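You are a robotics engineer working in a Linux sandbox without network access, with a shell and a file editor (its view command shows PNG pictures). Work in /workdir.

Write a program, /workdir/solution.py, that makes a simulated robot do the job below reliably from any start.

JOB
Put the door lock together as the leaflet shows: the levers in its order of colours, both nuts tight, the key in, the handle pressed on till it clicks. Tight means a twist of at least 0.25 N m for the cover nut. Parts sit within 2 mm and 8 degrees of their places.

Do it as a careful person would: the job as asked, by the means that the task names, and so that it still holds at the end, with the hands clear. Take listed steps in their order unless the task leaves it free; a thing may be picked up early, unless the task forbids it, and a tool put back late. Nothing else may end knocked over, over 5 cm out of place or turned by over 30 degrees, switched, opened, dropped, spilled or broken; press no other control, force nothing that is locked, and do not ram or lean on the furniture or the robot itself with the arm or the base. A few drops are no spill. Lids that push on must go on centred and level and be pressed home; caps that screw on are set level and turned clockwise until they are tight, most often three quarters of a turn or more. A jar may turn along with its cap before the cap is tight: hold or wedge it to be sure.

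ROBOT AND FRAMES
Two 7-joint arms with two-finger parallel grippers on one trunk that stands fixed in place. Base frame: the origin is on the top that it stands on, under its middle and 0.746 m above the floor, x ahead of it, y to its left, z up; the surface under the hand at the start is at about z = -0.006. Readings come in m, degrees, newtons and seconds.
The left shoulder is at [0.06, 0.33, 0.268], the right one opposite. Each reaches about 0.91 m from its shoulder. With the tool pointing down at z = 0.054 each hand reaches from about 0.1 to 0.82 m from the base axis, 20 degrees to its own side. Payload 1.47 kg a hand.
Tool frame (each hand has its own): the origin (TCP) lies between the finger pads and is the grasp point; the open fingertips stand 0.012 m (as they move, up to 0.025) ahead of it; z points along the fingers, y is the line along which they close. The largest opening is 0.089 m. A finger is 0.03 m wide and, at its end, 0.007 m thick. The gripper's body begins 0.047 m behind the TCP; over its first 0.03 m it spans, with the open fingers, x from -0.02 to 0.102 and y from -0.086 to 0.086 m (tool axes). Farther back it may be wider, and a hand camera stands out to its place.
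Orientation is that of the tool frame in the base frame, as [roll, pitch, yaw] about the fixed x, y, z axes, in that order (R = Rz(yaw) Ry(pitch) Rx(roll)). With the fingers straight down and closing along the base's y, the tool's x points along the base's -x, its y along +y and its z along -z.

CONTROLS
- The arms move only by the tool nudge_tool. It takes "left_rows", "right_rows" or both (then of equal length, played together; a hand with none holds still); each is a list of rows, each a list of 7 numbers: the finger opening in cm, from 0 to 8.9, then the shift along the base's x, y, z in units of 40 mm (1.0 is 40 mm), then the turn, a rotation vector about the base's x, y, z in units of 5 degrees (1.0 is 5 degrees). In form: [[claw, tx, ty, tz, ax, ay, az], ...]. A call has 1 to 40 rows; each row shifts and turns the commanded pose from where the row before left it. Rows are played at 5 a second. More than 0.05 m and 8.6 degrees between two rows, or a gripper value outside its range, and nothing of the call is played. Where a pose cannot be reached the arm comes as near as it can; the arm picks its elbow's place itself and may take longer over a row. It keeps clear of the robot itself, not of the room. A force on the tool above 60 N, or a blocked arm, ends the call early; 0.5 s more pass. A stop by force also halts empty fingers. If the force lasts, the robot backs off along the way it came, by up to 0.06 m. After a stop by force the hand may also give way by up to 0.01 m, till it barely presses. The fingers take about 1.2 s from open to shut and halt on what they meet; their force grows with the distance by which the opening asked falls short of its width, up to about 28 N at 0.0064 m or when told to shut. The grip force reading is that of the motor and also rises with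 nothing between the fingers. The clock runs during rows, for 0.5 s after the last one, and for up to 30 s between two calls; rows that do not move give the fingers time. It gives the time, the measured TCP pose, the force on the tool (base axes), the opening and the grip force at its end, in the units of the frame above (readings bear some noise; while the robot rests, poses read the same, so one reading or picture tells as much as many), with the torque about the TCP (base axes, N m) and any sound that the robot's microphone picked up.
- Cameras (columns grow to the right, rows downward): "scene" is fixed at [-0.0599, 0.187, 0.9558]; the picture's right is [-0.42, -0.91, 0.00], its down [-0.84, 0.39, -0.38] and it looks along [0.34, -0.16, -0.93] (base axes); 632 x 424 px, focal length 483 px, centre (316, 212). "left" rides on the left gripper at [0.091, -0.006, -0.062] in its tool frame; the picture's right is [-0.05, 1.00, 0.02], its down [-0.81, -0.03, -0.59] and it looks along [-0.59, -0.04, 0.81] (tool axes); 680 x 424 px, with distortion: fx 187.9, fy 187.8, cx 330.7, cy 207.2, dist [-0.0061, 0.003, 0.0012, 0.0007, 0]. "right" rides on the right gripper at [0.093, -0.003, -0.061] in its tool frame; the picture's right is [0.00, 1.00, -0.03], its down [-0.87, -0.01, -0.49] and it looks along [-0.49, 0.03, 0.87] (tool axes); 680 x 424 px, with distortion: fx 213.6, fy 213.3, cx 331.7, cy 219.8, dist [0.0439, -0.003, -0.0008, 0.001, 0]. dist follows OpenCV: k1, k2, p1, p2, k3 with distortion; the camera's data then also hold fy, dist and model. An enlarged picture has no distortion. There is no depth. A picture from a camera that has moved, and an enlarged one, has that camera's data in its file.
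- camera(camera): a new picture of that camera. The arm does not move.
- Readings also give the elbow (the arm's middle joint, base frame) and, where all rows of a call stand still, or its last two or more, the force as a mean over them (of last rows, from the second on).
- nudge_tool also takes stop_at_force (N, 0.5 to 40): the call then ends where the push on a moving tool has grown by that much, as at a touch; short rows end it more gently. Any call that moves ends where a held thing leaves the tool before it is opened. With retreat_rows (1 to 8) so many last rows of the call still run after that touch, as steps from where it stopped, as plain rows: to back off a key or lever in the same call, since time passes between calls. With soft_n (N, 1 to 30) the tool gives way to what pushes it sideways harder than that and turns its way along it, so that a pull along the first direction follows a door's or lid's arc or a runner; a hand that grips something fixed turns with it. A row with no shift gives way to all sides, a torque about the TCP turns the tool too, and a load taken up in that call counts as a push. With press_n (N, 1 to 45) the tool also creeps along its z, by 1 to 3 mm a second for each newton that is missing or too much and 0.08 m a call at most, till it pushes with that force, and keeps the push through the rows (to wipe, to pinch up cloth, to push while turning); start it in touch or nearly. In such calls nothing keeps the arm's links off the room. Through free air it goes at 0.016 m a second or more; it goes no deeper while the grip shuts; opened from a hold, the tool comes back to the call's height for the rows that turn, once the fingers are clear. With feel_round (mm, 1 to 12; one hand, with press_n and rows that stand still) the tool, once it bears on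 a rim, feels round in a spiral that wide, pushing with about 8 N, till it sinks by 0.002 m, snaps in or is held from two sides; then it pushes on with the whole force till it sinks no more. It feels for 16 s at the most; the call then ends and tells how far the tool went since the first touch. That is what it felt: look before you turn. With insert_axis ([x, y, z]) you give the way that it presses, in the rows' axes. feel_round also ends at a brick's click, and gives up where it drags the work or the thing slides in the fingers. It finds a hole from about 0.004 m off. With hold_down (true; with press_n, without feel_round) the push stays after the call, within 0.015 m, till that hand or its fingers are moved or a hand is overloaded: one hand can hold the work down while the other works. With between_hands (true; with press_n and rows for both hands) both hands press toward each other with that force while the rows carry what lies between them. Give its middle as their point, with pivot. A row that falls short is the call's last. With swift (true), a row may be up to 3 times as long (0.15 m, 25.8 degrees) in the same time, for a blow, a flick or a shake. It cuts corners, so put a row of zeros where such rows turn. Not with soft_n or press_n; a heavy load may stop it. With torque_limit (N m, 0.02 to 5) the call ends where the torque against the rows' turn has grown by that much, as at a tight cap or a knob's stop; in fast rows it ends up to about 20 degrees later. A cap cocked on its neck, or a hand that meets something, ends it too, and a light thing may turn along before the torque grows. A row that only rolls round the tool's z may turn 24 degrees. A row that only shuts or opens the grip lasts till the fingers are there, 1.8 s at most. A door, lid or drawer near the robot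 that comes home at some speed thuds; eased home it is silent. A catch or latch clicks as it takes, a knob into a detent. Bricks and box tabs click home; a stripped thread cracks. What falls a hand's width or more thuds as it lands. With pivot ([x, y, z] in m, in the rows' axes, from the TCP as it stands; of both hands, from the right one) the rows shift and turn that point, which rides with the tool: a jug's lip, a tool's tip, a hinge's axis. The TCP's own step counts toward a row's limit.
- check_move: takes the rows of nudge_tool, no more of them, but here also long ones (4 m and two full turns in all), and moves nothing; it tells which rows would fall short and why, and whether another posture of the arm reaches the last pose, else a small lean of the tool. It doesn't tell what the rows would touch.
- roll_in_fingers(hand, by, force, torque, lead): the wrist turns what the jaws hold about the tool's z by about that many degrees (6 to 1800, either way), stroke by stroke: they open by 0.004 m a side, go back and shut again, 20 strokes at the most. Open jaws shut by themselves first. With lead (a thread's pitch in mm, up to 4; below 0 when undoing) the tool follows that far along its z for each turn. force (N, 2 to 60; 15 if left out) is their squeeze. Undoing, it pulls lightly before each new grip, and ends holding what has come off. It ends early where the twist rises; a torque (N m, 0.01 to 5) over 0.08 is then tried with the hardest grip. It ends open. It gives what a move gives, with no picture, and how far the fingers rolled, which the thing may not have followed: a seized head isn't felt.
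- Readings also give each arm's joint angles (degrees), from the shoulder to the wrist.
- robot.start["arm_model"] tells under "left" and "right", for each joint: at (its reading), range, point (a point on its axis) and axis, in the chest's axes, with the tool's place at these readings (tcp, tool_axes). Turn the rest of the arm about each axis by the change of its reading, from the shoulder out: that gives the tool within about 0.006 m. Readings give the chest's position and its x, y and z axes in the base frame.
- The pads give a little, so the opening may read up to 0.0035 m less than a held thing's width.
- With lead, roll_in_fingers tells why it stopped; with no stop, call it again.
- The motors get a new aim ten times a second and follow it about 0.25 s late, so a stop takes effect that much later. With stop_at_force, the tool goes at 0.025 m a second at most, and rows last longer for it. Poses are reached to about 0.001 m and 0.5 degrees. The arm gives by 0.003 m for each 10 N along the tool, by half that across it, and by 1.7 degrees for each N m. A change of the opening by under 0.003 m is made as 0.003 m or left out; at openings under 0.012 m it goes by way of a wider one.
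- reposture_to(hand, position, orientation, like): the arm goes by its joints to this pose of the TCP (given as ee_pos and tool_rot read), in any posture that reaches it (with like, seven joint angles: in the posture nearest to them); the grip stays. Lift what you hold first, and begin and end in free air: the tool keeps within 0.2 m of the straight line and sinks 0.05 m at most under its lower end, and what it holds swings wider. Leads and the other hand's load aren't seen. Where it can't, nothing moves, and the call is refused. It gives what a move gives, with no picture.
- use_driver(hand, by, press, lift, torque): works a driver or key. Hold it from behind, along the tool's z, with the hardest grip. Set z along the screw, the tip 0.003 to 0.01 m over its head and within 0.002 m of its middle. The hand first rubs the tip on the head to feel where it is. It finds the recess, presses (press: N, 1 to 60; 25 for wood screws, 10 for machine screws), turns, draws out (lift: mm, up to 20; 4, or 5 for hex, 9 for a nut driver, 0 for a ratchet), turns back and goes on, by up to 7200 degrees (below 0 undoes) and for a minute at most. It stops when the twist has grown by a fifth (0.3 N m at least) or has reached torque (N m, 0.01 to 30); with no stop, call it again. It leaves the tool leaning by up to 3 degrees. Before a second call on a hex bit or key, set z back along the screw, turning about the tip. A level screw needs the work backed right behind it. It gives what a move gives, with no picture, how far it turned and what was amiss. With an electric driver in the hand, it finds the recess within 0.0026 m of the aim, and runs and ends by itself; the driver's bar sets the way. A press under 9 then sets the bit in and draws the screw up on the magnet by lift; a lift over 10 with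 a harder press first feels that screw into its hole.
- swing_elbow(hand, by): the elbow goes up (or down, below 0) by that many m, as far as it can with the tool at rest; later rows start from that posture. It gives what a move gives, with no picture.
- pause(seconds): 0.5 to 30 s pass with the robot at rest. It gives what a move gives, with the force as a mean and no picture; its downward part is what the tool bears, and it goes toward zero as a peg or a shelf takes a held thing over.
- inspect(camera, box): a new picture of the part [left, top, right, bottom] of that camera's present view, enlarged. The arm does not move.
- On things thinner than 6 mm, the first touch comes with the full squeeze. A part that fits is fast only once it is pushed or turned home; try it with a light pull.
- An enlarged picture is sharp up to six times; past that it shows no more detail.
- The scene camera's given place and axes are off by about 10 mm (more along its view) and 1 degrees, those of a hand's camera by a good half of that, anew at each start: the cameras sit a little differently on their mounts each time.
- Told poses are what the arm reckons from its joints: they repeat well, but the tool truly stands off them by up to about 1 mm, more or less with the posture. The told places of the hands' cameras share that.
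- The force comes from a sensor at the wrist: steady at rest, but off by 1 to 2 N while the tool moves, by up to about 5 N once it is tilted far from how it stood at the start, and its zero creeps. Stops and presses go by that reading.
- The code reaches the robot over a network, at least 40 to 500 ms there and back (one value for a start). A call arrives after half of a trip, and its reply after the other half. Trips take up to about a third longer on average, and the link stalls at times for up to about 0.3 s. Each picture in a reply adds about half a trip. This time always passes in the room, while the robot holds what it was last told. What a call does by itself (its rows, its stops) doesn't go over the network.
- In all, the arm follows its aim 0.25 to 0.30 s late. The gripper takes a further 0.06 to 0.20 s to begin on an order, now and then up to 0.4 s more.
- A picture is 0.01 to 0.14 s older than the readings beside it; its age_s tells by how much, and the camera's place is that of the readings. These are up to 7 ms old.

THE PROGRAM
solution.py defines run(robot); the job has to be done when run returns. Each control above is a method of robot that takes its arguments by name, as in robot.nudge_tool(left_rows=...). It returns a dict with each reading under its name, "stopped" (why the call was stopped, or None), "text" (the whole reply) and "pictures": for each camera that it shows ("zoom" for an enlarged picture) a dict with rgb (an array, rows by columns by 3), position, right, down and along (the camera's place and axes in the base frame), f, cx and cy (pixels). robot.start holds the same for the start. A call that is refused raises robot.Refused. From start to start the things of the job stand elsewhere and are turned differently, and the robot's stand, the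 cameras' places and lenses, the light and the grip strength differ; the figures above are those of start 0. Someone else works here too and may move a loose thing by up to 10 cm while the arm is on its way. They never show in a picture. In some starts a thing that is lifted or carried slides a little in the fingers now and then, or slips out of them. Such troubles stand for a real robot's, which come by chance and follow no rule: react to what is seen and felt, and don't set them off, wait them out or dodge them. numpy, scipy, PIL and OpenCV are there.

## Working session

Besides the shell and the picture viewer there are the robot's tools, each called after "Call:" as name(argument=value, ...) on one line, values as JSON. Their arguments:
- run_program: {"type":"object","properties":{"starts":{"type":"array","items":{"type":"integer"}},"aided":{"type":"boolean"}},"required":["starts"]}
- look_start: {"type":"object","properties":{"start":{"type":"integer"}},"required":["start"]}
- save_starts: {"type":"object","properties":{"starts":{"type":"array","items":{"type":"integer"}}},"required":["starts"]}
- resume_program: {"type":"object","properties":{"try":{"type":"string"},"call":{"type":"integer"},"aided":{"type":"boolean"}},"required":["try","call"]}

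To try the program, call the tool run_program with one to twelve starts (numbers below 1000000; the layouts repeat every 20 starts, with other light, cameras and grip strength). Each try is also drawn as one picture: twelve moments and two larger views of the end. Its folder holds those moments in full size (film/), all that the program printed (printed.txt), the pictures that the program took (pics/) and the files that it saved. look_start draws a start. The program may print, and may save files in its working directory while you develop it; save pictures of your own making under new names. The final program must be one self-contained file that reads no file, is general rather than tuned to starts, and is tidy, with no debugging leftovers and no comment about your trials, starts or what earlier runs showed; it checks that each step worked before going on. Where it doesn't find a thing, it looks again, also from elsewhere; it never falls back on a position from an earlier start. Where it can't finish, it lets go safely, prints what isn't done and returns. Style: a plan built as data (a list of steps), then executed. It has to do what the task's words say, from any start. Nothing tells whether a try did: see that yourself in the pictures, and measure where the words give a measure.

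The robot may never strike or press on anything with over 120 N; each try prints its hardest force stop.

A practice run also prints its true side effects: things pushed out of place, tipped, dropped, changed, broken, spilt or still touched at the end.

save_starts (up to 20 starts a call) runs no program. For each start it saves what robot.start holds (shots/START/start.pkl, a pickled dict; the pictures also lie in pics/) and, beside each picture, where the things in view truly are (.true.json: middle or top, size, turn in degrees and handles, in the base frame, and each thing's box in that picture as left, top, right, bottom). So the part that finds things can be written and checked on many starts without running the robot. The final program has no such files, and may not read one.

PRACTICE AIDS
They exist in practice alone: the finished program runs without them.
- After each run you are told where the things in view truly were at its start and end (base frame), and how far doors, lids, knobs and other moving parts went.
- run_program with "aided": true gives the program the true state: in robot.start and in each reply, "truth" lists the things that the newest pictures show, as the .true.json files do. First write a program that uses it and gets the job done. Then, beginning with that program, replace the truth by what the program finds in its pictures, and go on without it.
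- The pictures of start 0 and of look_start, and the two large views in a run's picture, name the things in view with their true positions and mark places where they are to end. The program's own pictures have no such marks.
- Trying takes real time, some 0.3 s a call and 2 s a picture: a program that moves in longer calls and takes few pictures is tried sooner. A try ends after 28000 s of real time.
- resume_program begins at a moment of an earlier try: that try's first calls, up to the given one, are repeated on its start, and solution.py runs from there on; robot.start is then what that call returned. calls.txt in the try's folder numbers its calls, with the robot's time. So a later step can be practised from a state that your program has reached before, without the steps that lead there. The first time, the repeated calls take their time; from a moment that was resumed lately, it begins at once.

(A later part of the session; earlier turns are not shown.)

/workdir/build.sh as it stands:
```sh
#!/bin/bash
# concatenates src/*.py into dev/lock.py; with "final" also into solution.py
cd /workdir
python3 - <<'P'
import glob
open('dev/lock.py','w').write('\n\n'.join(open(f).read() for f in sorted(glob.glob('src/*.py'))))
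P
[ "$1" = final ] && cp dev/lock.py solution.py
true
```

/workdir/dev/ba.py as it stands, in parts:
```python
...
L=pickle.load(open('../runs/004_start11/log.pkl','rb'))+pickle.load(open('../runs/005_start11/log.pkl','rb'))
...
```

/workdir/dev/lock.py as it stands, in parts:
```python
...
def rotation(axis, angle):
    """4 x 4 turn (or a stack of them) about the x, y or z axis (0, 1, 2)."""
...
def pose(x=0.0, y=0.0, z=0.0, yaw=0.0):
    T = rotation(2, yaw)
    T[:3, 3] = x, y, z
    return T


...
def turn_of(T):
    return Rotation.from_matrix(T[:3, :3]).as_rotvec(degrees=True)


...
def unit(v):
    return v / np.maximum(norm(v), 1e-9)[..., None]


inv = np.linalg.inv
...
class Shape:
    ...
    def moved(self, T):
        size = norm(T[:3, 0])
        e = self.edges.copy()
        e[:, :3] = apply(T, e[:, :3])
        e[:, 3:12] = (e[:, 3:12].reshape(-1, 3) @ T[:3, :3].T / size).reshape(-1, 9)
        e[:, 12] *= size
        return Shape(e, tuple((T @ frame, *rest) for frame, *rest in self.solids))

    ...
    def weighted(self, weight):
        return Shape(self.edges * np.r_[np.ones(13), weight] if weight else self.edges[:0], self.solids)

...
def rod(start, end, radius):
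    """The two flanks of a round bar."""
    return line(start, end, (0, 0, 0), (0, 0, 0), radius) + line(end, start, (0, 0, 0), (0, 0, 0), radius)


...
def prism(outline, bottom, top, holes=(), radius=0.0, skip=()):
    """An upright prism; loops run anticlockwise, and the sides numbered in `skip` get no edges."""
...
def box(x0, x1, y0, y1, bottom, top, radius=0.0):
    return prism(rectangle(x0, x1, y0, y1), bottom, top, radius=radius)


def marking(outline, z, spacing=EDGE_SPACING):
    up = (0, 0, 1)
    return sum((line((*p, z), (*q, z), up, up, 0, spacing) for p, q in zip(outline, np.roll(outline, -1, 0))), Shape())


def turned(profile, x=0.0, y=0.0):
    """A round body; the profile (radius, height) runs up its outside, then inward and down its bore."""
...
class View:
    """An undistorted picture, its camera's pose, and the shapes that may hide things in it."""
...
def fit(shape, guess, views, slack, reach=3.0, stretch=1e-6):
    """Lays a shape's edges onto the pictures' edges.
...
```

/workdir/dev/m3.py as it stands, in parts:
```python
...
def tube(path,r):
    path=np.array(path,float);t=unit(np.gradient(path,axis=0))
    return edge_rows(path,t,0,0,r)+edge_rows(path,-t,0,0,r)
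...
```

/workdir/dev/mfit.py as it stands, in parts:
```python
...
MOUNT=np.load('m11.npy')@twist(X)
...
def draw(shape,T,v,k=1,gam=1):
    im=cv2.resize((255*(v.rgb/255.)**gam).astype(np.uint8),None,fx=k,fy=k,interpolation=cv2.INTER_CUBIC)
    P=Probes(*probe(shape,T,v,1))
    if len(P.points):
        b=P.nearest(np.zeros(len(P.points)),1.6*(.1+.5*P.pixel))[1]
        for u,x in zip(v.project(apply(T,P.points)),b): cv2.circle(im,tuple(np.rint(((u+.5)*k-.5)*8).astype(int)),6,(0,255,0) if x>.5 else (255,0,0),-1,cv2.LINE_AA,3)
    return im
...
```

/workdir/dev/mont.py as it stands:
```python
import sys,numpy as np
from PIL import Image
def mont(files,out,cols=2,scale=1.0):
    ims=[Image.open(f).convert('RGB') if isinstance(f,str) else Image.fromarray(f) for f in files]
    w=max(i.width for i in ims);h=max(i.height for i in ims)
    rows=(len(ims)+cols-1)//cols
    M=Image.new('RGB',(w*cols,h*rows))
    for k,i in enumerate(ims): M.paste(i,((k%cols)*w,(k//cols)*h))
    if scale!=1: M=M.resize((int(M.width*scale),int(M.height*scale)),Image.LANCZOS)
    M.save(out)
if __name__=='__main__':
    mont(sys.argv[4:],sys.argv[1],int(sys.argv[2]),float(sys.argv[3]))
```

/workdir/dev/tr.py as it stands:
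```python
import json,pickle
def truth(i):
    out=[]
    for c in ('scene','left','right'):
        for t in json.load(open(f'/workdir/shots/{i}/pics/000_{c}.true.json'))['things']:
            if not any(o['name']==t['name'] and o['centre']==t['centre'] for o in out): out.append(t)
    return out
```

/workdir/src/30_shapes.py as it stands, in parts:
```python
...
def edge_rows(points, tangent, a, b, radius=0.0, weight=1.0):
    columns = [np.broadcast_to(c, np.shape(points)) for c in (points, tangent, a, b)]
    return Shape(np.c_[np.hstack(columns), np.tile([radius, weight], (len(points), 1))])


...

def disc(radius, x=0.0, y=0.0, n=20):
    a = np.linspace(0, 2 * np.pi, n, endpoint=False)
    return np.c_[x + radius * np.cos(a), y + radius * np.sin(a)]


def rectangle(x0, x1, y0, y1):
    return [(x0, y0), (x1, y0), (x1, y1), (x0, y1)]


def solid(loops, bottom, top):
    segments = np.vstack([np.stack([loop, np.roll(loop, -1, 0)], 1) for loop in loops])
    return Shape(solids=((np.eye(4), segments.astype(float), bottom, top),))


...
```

```bash
cd /workdir/dev && export OMP_NUM_THREADS=1 && python3 -c "
from meas import *
print([(i,p['tag']) for i,p in enumerate(L)])
mont([L[i]['rgb'] for i in (78,59,100,56,28,98)],'a.png',2,1)
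"; ls ../runs/002_start0/pics ../runs/003_start0/pics | head -80
```

```text
[(0, 'fing'), (1, 'fing'), (2, 'lock case 110'), (3, 'lock case 0'), (4, 'lock case -110'), (5, 'lock case top'), (6, 'lock case top-1'), (7, 'lock case top1'), (8, 'red lock lever 110'), (9, 'red lock lever 0'), (10, 'red lock lever -110'), (11, 'red lock lever top'), (12, 'yellow lock lever top'), (13, 'green lock lever top'), (14, 'blue lock lever top'), (15, 'latch bolt 110'), (16, 'latch bolt -150'), (17, 'latch bolt -110'), (18, 'latch bolt top'), (19, 'latch bolt top-1'), (20, 'latch bolt top1'), (21, 'dead bolt 110'), (22, 'dead bolt -150'), (23, 'dead bolt -110'), (24, 'dead bolt top'), (25, 'dead bolt top-1'), (26, 'dead bolt top1'), (27, 'brass follower 110'), (28, 'brass follower 60'), (29, 'brass follower -110'), (30, 'brass follower top'), (31, 'nylon spacer 110'), (32, 'nylon spacer 0'), (33, 'nylon spacer -110'), (34, 'handle rose 110'), (35, 'handle rose 0'), (36, 'handle rose -110'), (37, 'lock cover 110'), (38, 'lock cover 0'), (39, 'lock cover -110'), (40, 'lock cover top'), (41, 'lock cover top-1'), (42, 'lock cover top1'), (43, 'square spindle 110'), (44, 'square spindle -45'), (45, 'square spindle -110'), (46, 'square spindle top'), (47, 'door key 110'), (48, 'door key -45'), (49, 'door key -110'), (50, 'door key top'), (51, 'coil spring 110'), (52, 'coil spring -45'), (53, 'coil spring -110'), (54, 'coil spring top'), (55, 'cover nut 110'), (56, 'cover nut 0'), (57, 'cover nut -110'), (58, 'cover nut top'), (59, 'handle 110'), (60, 'handle -110'), (61, 'handle top'), (62, 'handle top-1'), (63, 'handle top1'), (64, 'fing8.9'), (65, 'fing8.9'), (66, 'fing6'), (67, 'fing6'), (68, 'fing4'), (69, 'fing4'), (70, 'fing2'), (71, 'fing2'), (72, 'fing1'), (73, 'fing1'), (74, 'fing0'),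 (75, 'fing0'), (76, 'fing'), (77, 'fing'), (78, 'lock case top'), (79, 'lock case top-1'), (80, 'lock case top1'), (81, 'red lock lever top'), (82, 'yellow lock lever top'), (83, 'green lock lever top'), (84, 'blue lock lever top'), (85, 'latch bolt top'), (86, 'latch bolt top-1'), (87, 'latch bolt top1'), (88, 'dead bolt top'), (89, 'dead bolt top-1'), (90, 'dead bolt top1'), (91, 'brass follower top'), (92, 'handle rose top'), (93, 'lock cover top'), (94, 'lock cover top-1'), (95, 'lock cover top1'), (96, 'square spindle top'), (97, 'door key top'), (98, 'coil spring top'), (99, 'cover nut top'), (100, 'handle top'), (101, 'handle top-1'), (102, 'handle top1'), (103, 'case part'), (104, 'case part'), (105, 'case part'), (106, 'case part'), (107, 'case part'), (108, 'case part'), (109, 'case part'), (110, 'case part'), (111, 'case part'), (112, 'case part'), (113, 'case part'), (114, 'case part'), (115, 'case part'), (116, 'case part'), (117, 'case part'), (118, 'case part')]
../runs/002_start0/pics:
000_left.json
000_left.png
000_right.json
000_right.png
000_scene.json
000_scene.png
001_zoom.json
001_zoom.png
003_scene.json
003_scene.png
004_zoom.json
004_zoom.png
005_zoom.json
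005_zoom.png
006_zoom.json
006_zoom.png
007_zoom.json
007_zoom.png
008_zoom.json
008_zoom.png
009_zoom.json
009_zoom.png
010_zoom.json
010_zoom.png
011_zoom.json
011_zoom.png
012_zoom.json
012_zoom.png

../runs/003_start0/pics:
000_left.json
000_left.png
000_right.json
000_right.png
000_scene.json
000_scene.png
003_right.json
003_right.png
007_right.json
007_right.png
008_zoom.json
008_zoom.png
009_zoom.json
009_zoom.png
010_zoom.json
010_zoom.png
011_zoom.json
011_zoom.png
012_zoom.json
012_zoom.png
013_zoom.json
013_zoom.png
014_zoom.json
014_zoom.png
015_zoom.json
015_zoom.png
016_zoom.json
016_zoom.png
019_right.json
019_right.png
```

View /workdir/dev/a.png

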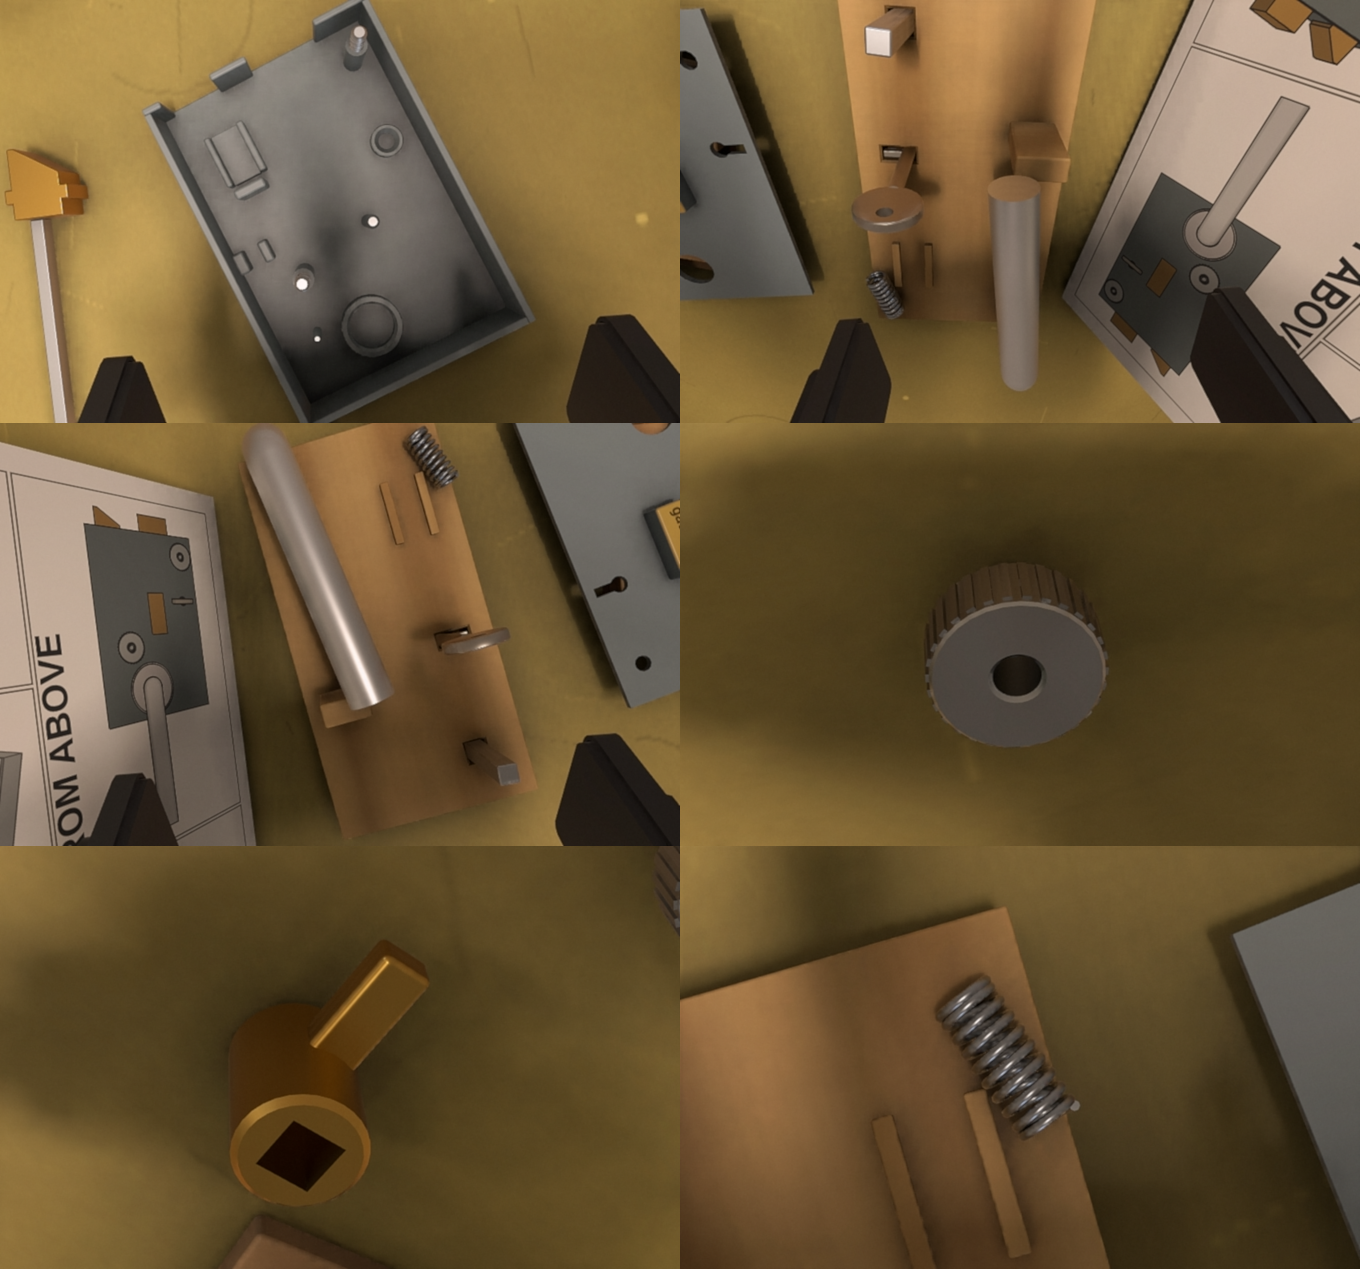

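```bash
cd /workdir && python3 - <<'P'
s=open('src/30_shapes.py').read()
s=s.replace('''def disc(radius''','''def tube(path, radius):
    """The two flanks of a bent bar."""
    tangent = unit(np.gradient(path, axis=0))
    return edge_rows(path, tangent, 0, 0, radius) + edge_rows(path, -tangent, 0, 0, radius)


def disc(radius''')
s=s.replace('''def solid(loops''','''def rounded(x0, x1, y0, y1, radius):
    arcs = disc(radius, n=12)[(3 * np.arange(2, 6)[:, None] + np.arange(4)) % 12]
    return (np.array(rectangle(x0 + radius, x1 - radius, y0 + radius, y1 - radius))[:, None] + arcs).reshape(-1, 2)


def solid(loops''')
open('src/30_shapes.py','w').write(s)
P
cd dev && export OMP_NUM_THREADS=1 && python3 -c "
from meas import *
mont([L[i]['rgb'] for i in (64,68,8,9,47,48,60,37)],'a.png',2,.9)
"
```

```text
(no output)
```

View /workdir/dev/a.png

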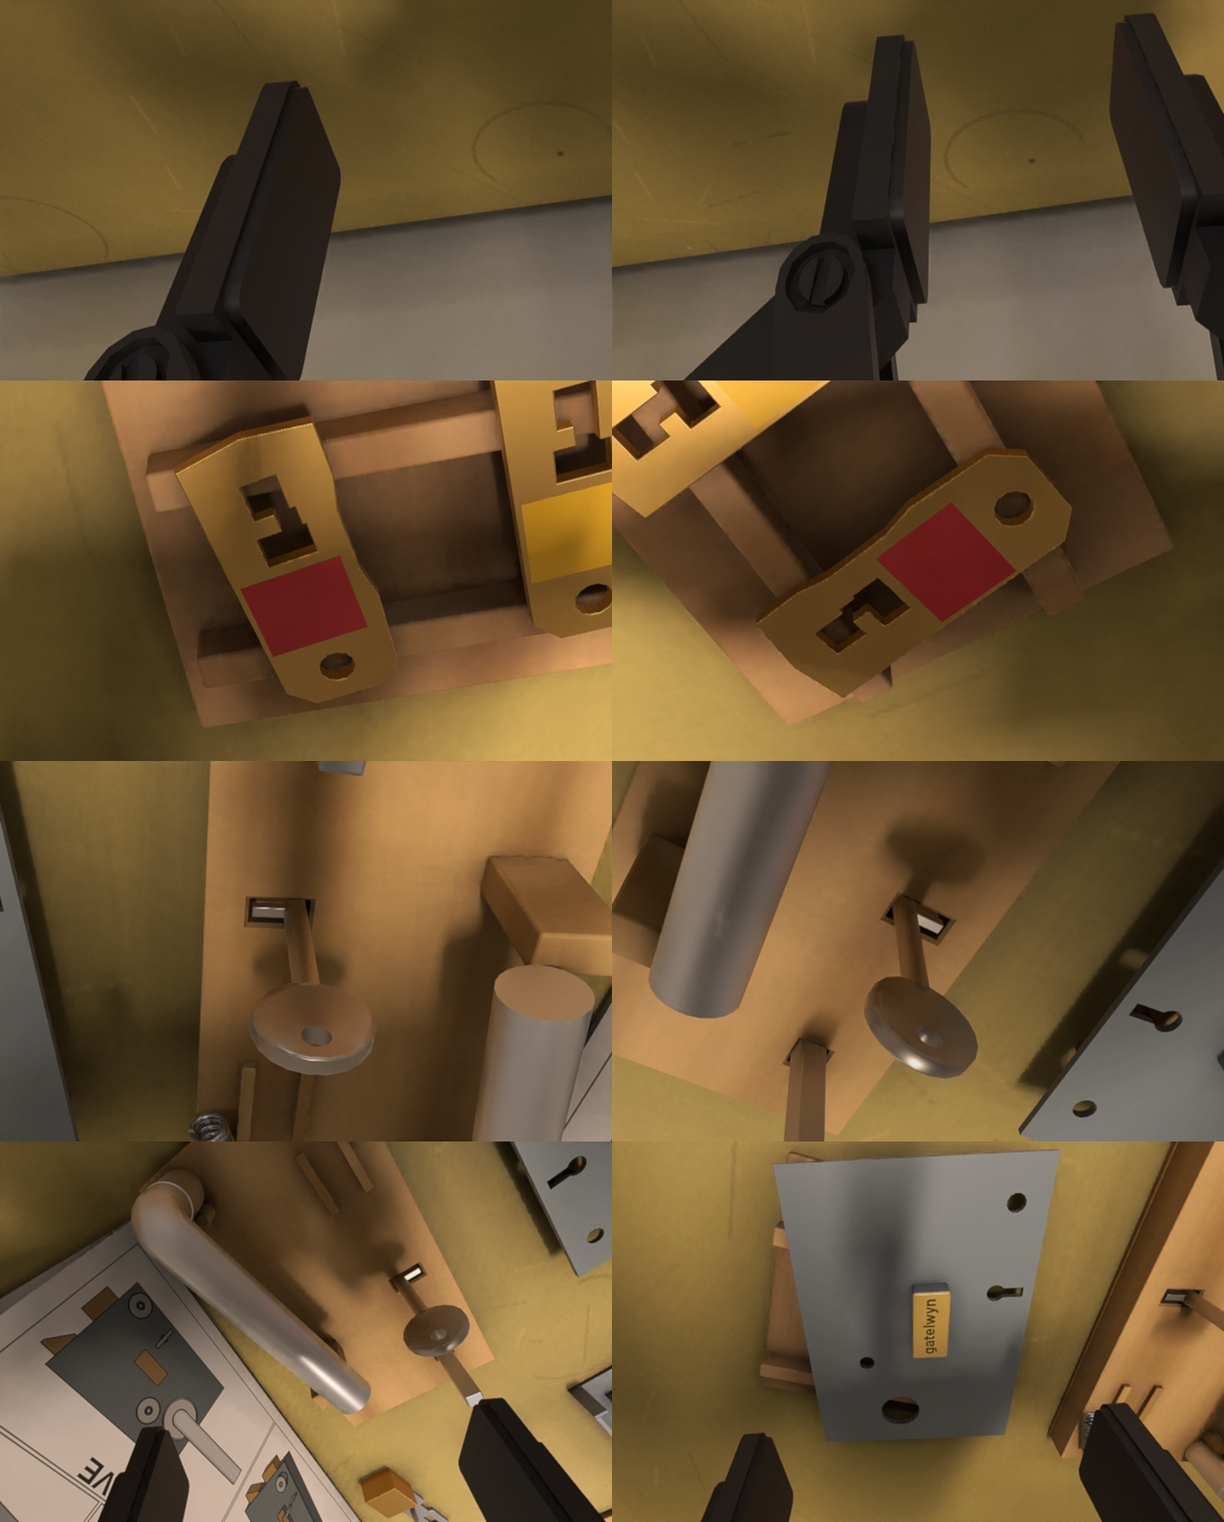

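```bash
cd /workdir && cat > src/35_drawings.py <<'P'
# ---------------------------------------------------------------- the hand and the lock's parts, at nominal size

FLOOR, RIM, LID = 2.73, 24.57, 27.5
HUB, PIVOT, KEYWAY = (-50.23, 7.74), (-9.57, -11.64), (17.5, -34.3)
STUDS = (-17.32, 23.23), (55.32, -37.83)
STUMP = (-21.23, 0.0)
LEVER_THICKNESS = 2.75
STAND_TOP = 20.7


def fingertip(gap):
    """How far the fingertips stand ahead of the tool's origin at this opening."""
    return np.sqrt(55 ** 2 - (gap / 2 - 8.935) ** 2) - 30.04


def draw_fingers(gap):
    finger = (prism(rounded(1.4, 38.8, -14.6, 14.6, 2.85), 0, 2.05)
              + prism(rounded(0, 40, -15.85, 15.85, 4), 2.05, 7, skip=range(4, 11))
              + solid([rectangle(17, 50, -11, 11)], 7, 12.7) + solid([rectangle(37, 80, -19, 19)], 2, 24))
    finger = finger.moved(pose(0, gap / 2, fingertip(gap), 90) @ rotation(1, 90))
    return finger + finger.moved(pose(yaw=180))


def hand_boxes(gap):
    """Low and high corners of the boxes that enclose the hand's half on the side of positive y."""
    tip, y = fingertip(gap), gap / 2
    return np.array([[(-16, y, tip - 40), (16, y + 7, tip)], [(-12, y, tip - 40), (12, y + 13, tip - 16)],
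                     [(-20, y, tip - 50), (20, y + 22, tip - 37)], [(-20, 0, -80), (20, y + 42, tip - 50)],
                     [(-20, 0, -100), (102, 45, -47)]])


def draw_case():
    walls = [(-72.5, -50.3), (69.94, -50.3), (69.94, -47.6), (-69.8, -47.6), (-69.8, 47.6), (69.94, 47.6),
             (69.94, 50.3), (-72.5, 50.3)]
    shape = box(-72.5, 72.5, -50.3, 50.3, 0, FLOOR) + prism(walls, FLOOR, RIM, skip=(1, 5))
    for *outline, top in ((69.94, 72.5, -50.3, -26.98, RIM), (69.94, 72.5, 3.61, 19.53, RIM),
                          (69.94, 72.5, 42.46, 50.3, RIM), (-5.43, 3.92, 31.2, 35.0, 12.12),
                          (-5.43, 3.92, 42.37, 46.3, 12.12), (22.95, 27.04, 19.54, 32.58, 20.62),
                          (30.16, 53.25, 16.7, 19.9, 12.47), (30.16, 53.25, 32.5, 34.9, 12.47),
                          (30.16, 53.25, 19.9, 32.5, 8.42)):
        shape += box(*outline, FLOOR, top, 0.33)
    shape += turned([(12.79, FLOOR), (12.79, 8.32), (10.77, 8.32), (9.63, 7.11), (9.63, FLOOR)], *HUB)
    shape += turned([(6.76, FLOOR), (6.76, 6.87), (5.29, 6.87), (3.33, 5.05), (3.33, FLOOR)], *KEYWAY)
    shape += turned([(2.92, FLOOR), (2.92, 22.39), (1.75, 24.44)], *PIVOT)
    shape += turned([(1.92, FLOOR), (1.92, 15.16), (0.97, 17.12)], -42.51, 30.02)
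    for stud in STUDS:
        shape += turned([(4.26, FLOOR), (4.26, RIM), (2.93, RIM), (2.93, 37.78), (1.95, 39.45)], *stud)
    return shape


def draw_latch():
    head = [(0, -10.25), (6.76, -10.25), (6.76, -13.24), (12.47, -13.24), (12.47, -10.25), (18.06, -10.25),
            (29.63, 8.0), (29.63, 10.25), (12.47, 10.25), (12.47, 13.24), (6.76, 13.24), (6.76, 10.25), (0, 10.25)]
    return (prism(head, 0, 18.8, radius=0.4) + box(-117.6, 0, 5.04, 10.25, 0, 7.5, 0.3)
            + box(-117.6, -112.35, -5.6, 5.04, 0, 12.3, 0.3))


def draw_dead_bolt():
    tail = [(-72.5, -9.61), (-44.68, -9.61), (-41.74, -5.82), (-28.03, -5.82), (-25.16, -11.53), (0, -11.53),
            (0, 11.51), (-72.5, 11.51)]
    return (box(0, 33.5, -14.56, 14.56, 0, 19.1, 1.2) + prism(tail, 0, 3.45, [rectangle(-65.42, -47.76, -3.5, 3.5)])
            + turned([(2.25, 3.45), (2.25, 16.5), (1.17, 19.55)], *STUMP))


def draw_follower():
    return (turned([(9.16, 0), (9.16, 23.68), (8.23, 24.75)]) + marking(rectangle(-4.15, 4.15, -4.15, 4.15), 24.75)
            + box(-3.78, 3.78, 8.5, 25.1, 6.2, 12.45, 1.0))


def draw_spring():
    turns = np.linspace(0, 10, 420)
    x = np.interp(turns, (0, 1.2, 8.8, 10), (-12.85, -11.73, 11.73, 12.85))
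    coil = tube(np.c_[x, 4.8 * np.cos(2 * np.pi * turns), 4.8 * np.sin(2 * np.pi * turns)], 0.85)
    return coil + solid([disc(4.0)], -12, 12).moved(rotation(1, 90))


def draw_lever():
    """The belly and the gate differ from lever to lever, and are left out."""
    outline = [(-7.6, -6.7), (-2.8, -11.5), (13.53, -12.45), (20.25, -9.5), (34, -9.5), (40.8, -12.45),
               (51.2, -12.45), (53.15, 0), (51.2, 12.45), (-2.8, 11.5), (-7.6, 6.7)]
    holes = [rectangle(27, 33.5, -5.2, 4.45), rectangle(37.2, 44.7, -3.45, 3.45), disc(3.7, n=12)]
    return (prism(outline, 0, LEVER_THICKNESS, holes, skip=(2, 3, 4, 12, 18))
            + marking(rectangle(7.28, 24.7, -8.53, 10.85), LEVER_THICKNESS).weighted(0.5))


def draw_spacer():
    return turned([(7.78, 0.37), (7.78, 5.23), (7.41, 5.6), (3.83, 5.6), (3.24, 5.0), (3.24, 0.59)])


def draw_cover():
    x, y = KEYWAY
    keyhole = [*disc(3.77, x, y, 12)[np.r_[10:12, 0:9]], (x - 2.16, -45.8), (x + 2.16, -45.8)]
    holes = [disc(10.0, *HUB, 36), keyhole] + [disc(3.5, *stud, 14) for stud in STUDS]
    return (prism(rectangle(-72.5, 72.5, -50.3, 50.3), 0, LID - RIM, holes)
            + box(-8.63, 24.0, -13.38, 1.75, LID - RIM, 12.1, 0.6))


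def draw_nut():
    return turned([(11.45, 7.8), (11.45, 18.2), (11.2, 19.0), (3.78, 19.0), (3.15, 18.4), (3.15, 7.8)])


def draw_key():
    bow = prism(disc(12.13, n=60), -2.3, 2.3, radius=1.1).moved(pose(z=61.2) @ rotation(1, 90))
    return bow + rod((0, 0, 0), (0, 0, 48), 2.86) + solid([disc(2.8)], 0, 48) + box(-1.5, 1.5, -11.25, -2, 5, 17.5, 0.3)


def draw_spindle():
    return box(-3.84, 3.84, -3.84, 3.84, 0, 56.7, 0.7)


def draw_rose():
    return turned([(20.3, 0), (20.3, 6.11), (18.85, 7.82), (6.89, 7.82), (5.89, 6.82), (5.89, 1.0)])


def draw_handle():
    angles = np.linspace(0, np.pi / 2, 20)
    bend = tube(np.c_[10 * np.cos(angles) - 10, 0 * angles, 33.7 + 10 * np.sin(angles)], 8.94)
    bar = rod((0, 0, 10), (0, 0, 106), 8.94) + solid([disc(8.8)], 0, 106) + turned([(8.94, 106.6), (8.94, 106.7)])
    neck = turned([(9.2, 0), (9.2, 15)]) + rod((0, 0, 15), (0, 0, 33.7), 8.94) + solid([disc(8.8)], 0, 43.7)
    return neck + bend + bar.moved(pose(z=43.7) @ rotation(1, -90))


def draw_stand():
    sockets = [rectangle(-73.2, -62, -23.9, -12.7), rectangle(-18.5, -11, -30.6, -13.8)]
    return (prism(rectangle(-91.8, 91.8, -40.4, 51), 0, STAND_TOP, sockets)
            + box(34, 62.7, -28.3, -24.7, STAND_TOP, 23.7) + box(34, 62.7, -11.9, -8.3, STAND_TOP, 23.7)
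            + box(-32.75, -23.3, 23, 43.5, STAND_TOP, 55.5))
P
./build.sh && cd dev && export OMP_NUM_THREADS=1 && cat > t1.py <<'P'
from mfit import *
import time
M0=np.load('m11.npy')
out=[]
for ids in ((64,65),(0,1),(76,77),(68,69)):
    V=[View(L[i]['rgb'],M0,L[i]['f'],np.array([L[i]['cx']-.5,L[i]['cy']-.5])) for i in ids]
    S=draw_fingers(L[ids[0]]['gap']*1000)
    t=time.time()
    R=[fit(S,pose(*d),V,(4,4,4,.6,.6,.6),8) for d in itertools.product((-7,0,7),repeat=3)]
    print(time.time()-t,np.round([r.score for r in R],2))
    b=max(R,key=lambda r:r.score); b=fit(S,b.pose,V,(4,4,4,.6,.6,.6),1)
    C=inv(M0)@inv(b.pose)@M0
    print(b.score,C[:3,3],turn_of(C),X, 'tcp err',(MOUNT@inv(inv(b.pose)@M0))[:3,3])
    out+=[draw(S,b.pose,v,1,.6) for v in V]
mont(out[:2]+out[6:],'a.png',2)
P
python3 t1.py
```

```text
0.542494535446167 [0.63 0.87 0.87 0.63 0.87 0.87 0.3  0.44 0.87 0.64 0.87 0.87 0.87 0.87 0.87 0.3  0.37 0.34 0.46 0.4  0.35 0.87 0.87 0.87 0.26 0.27 0.21]
0.875454717518685 [-1.38  -0.496 -5.167] [ 0.045  0.681 -0.424] [-1.717 -1.422 -5.119 -0.207  0.791 -0.435] tcp err [ 0.511 -0.075  0.125]
0.5277025699615479 [0.56 0.8  0.8  0.56 0.8  0.8  0.3  0.67 0.8  0.57 0.8  0.81 0.81 0.8  0.8  0.28 0.41 0.32 0.43 0.42 0.34 0.8  0.8  0.8  0.26 0.29 0.25]
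0.8046931550397773 [-1.417 -0.389 -5.232] [ 0.114  0.683 -0.441] [-1.717 -1.422 -5.119 -0.207  0.791 -0.435] tcp err [ 0.484 -0.056  0.128]
0.5196824073791504 [0.56 0.8  0.8  0.56 0.8  0.8  0.3  0.67 0.8  0.57 0.8  0.81 0.81 0.8  0.8  0.28 0.41 0.32 0.43 0.42 0.34 0.8  0.8  0.8  0.26 0.29 0.25]
0.8046931550397773 [-1.417 -0.389 -5.232] [ 0.114  0.683 -0.441] [-1.717 -1.422 -5.119 -0.207  0.791 -0.435] tcp err [ 0.484 -0.056  0.128]
0.8275330066680908 [0.32 0.44 0.83 0.5  0.83 0.83 0.35 0.3  0.55 0.61 0.83 0.83 0.83 0.83 0.83 0.34 0.33 0.32 0.42 0.83 0.83 0.83 0.83 0.83 0.34 0.33 0.3 ]
0.8301527551622381 [-1.439 -0.464 -5.124] [ 0.058  0.717 -0.405] [-1.717 -1.422 -5.119 -0.207  0.791 -0.435] tcp err [ 0.546 -0.062  0.098]
```

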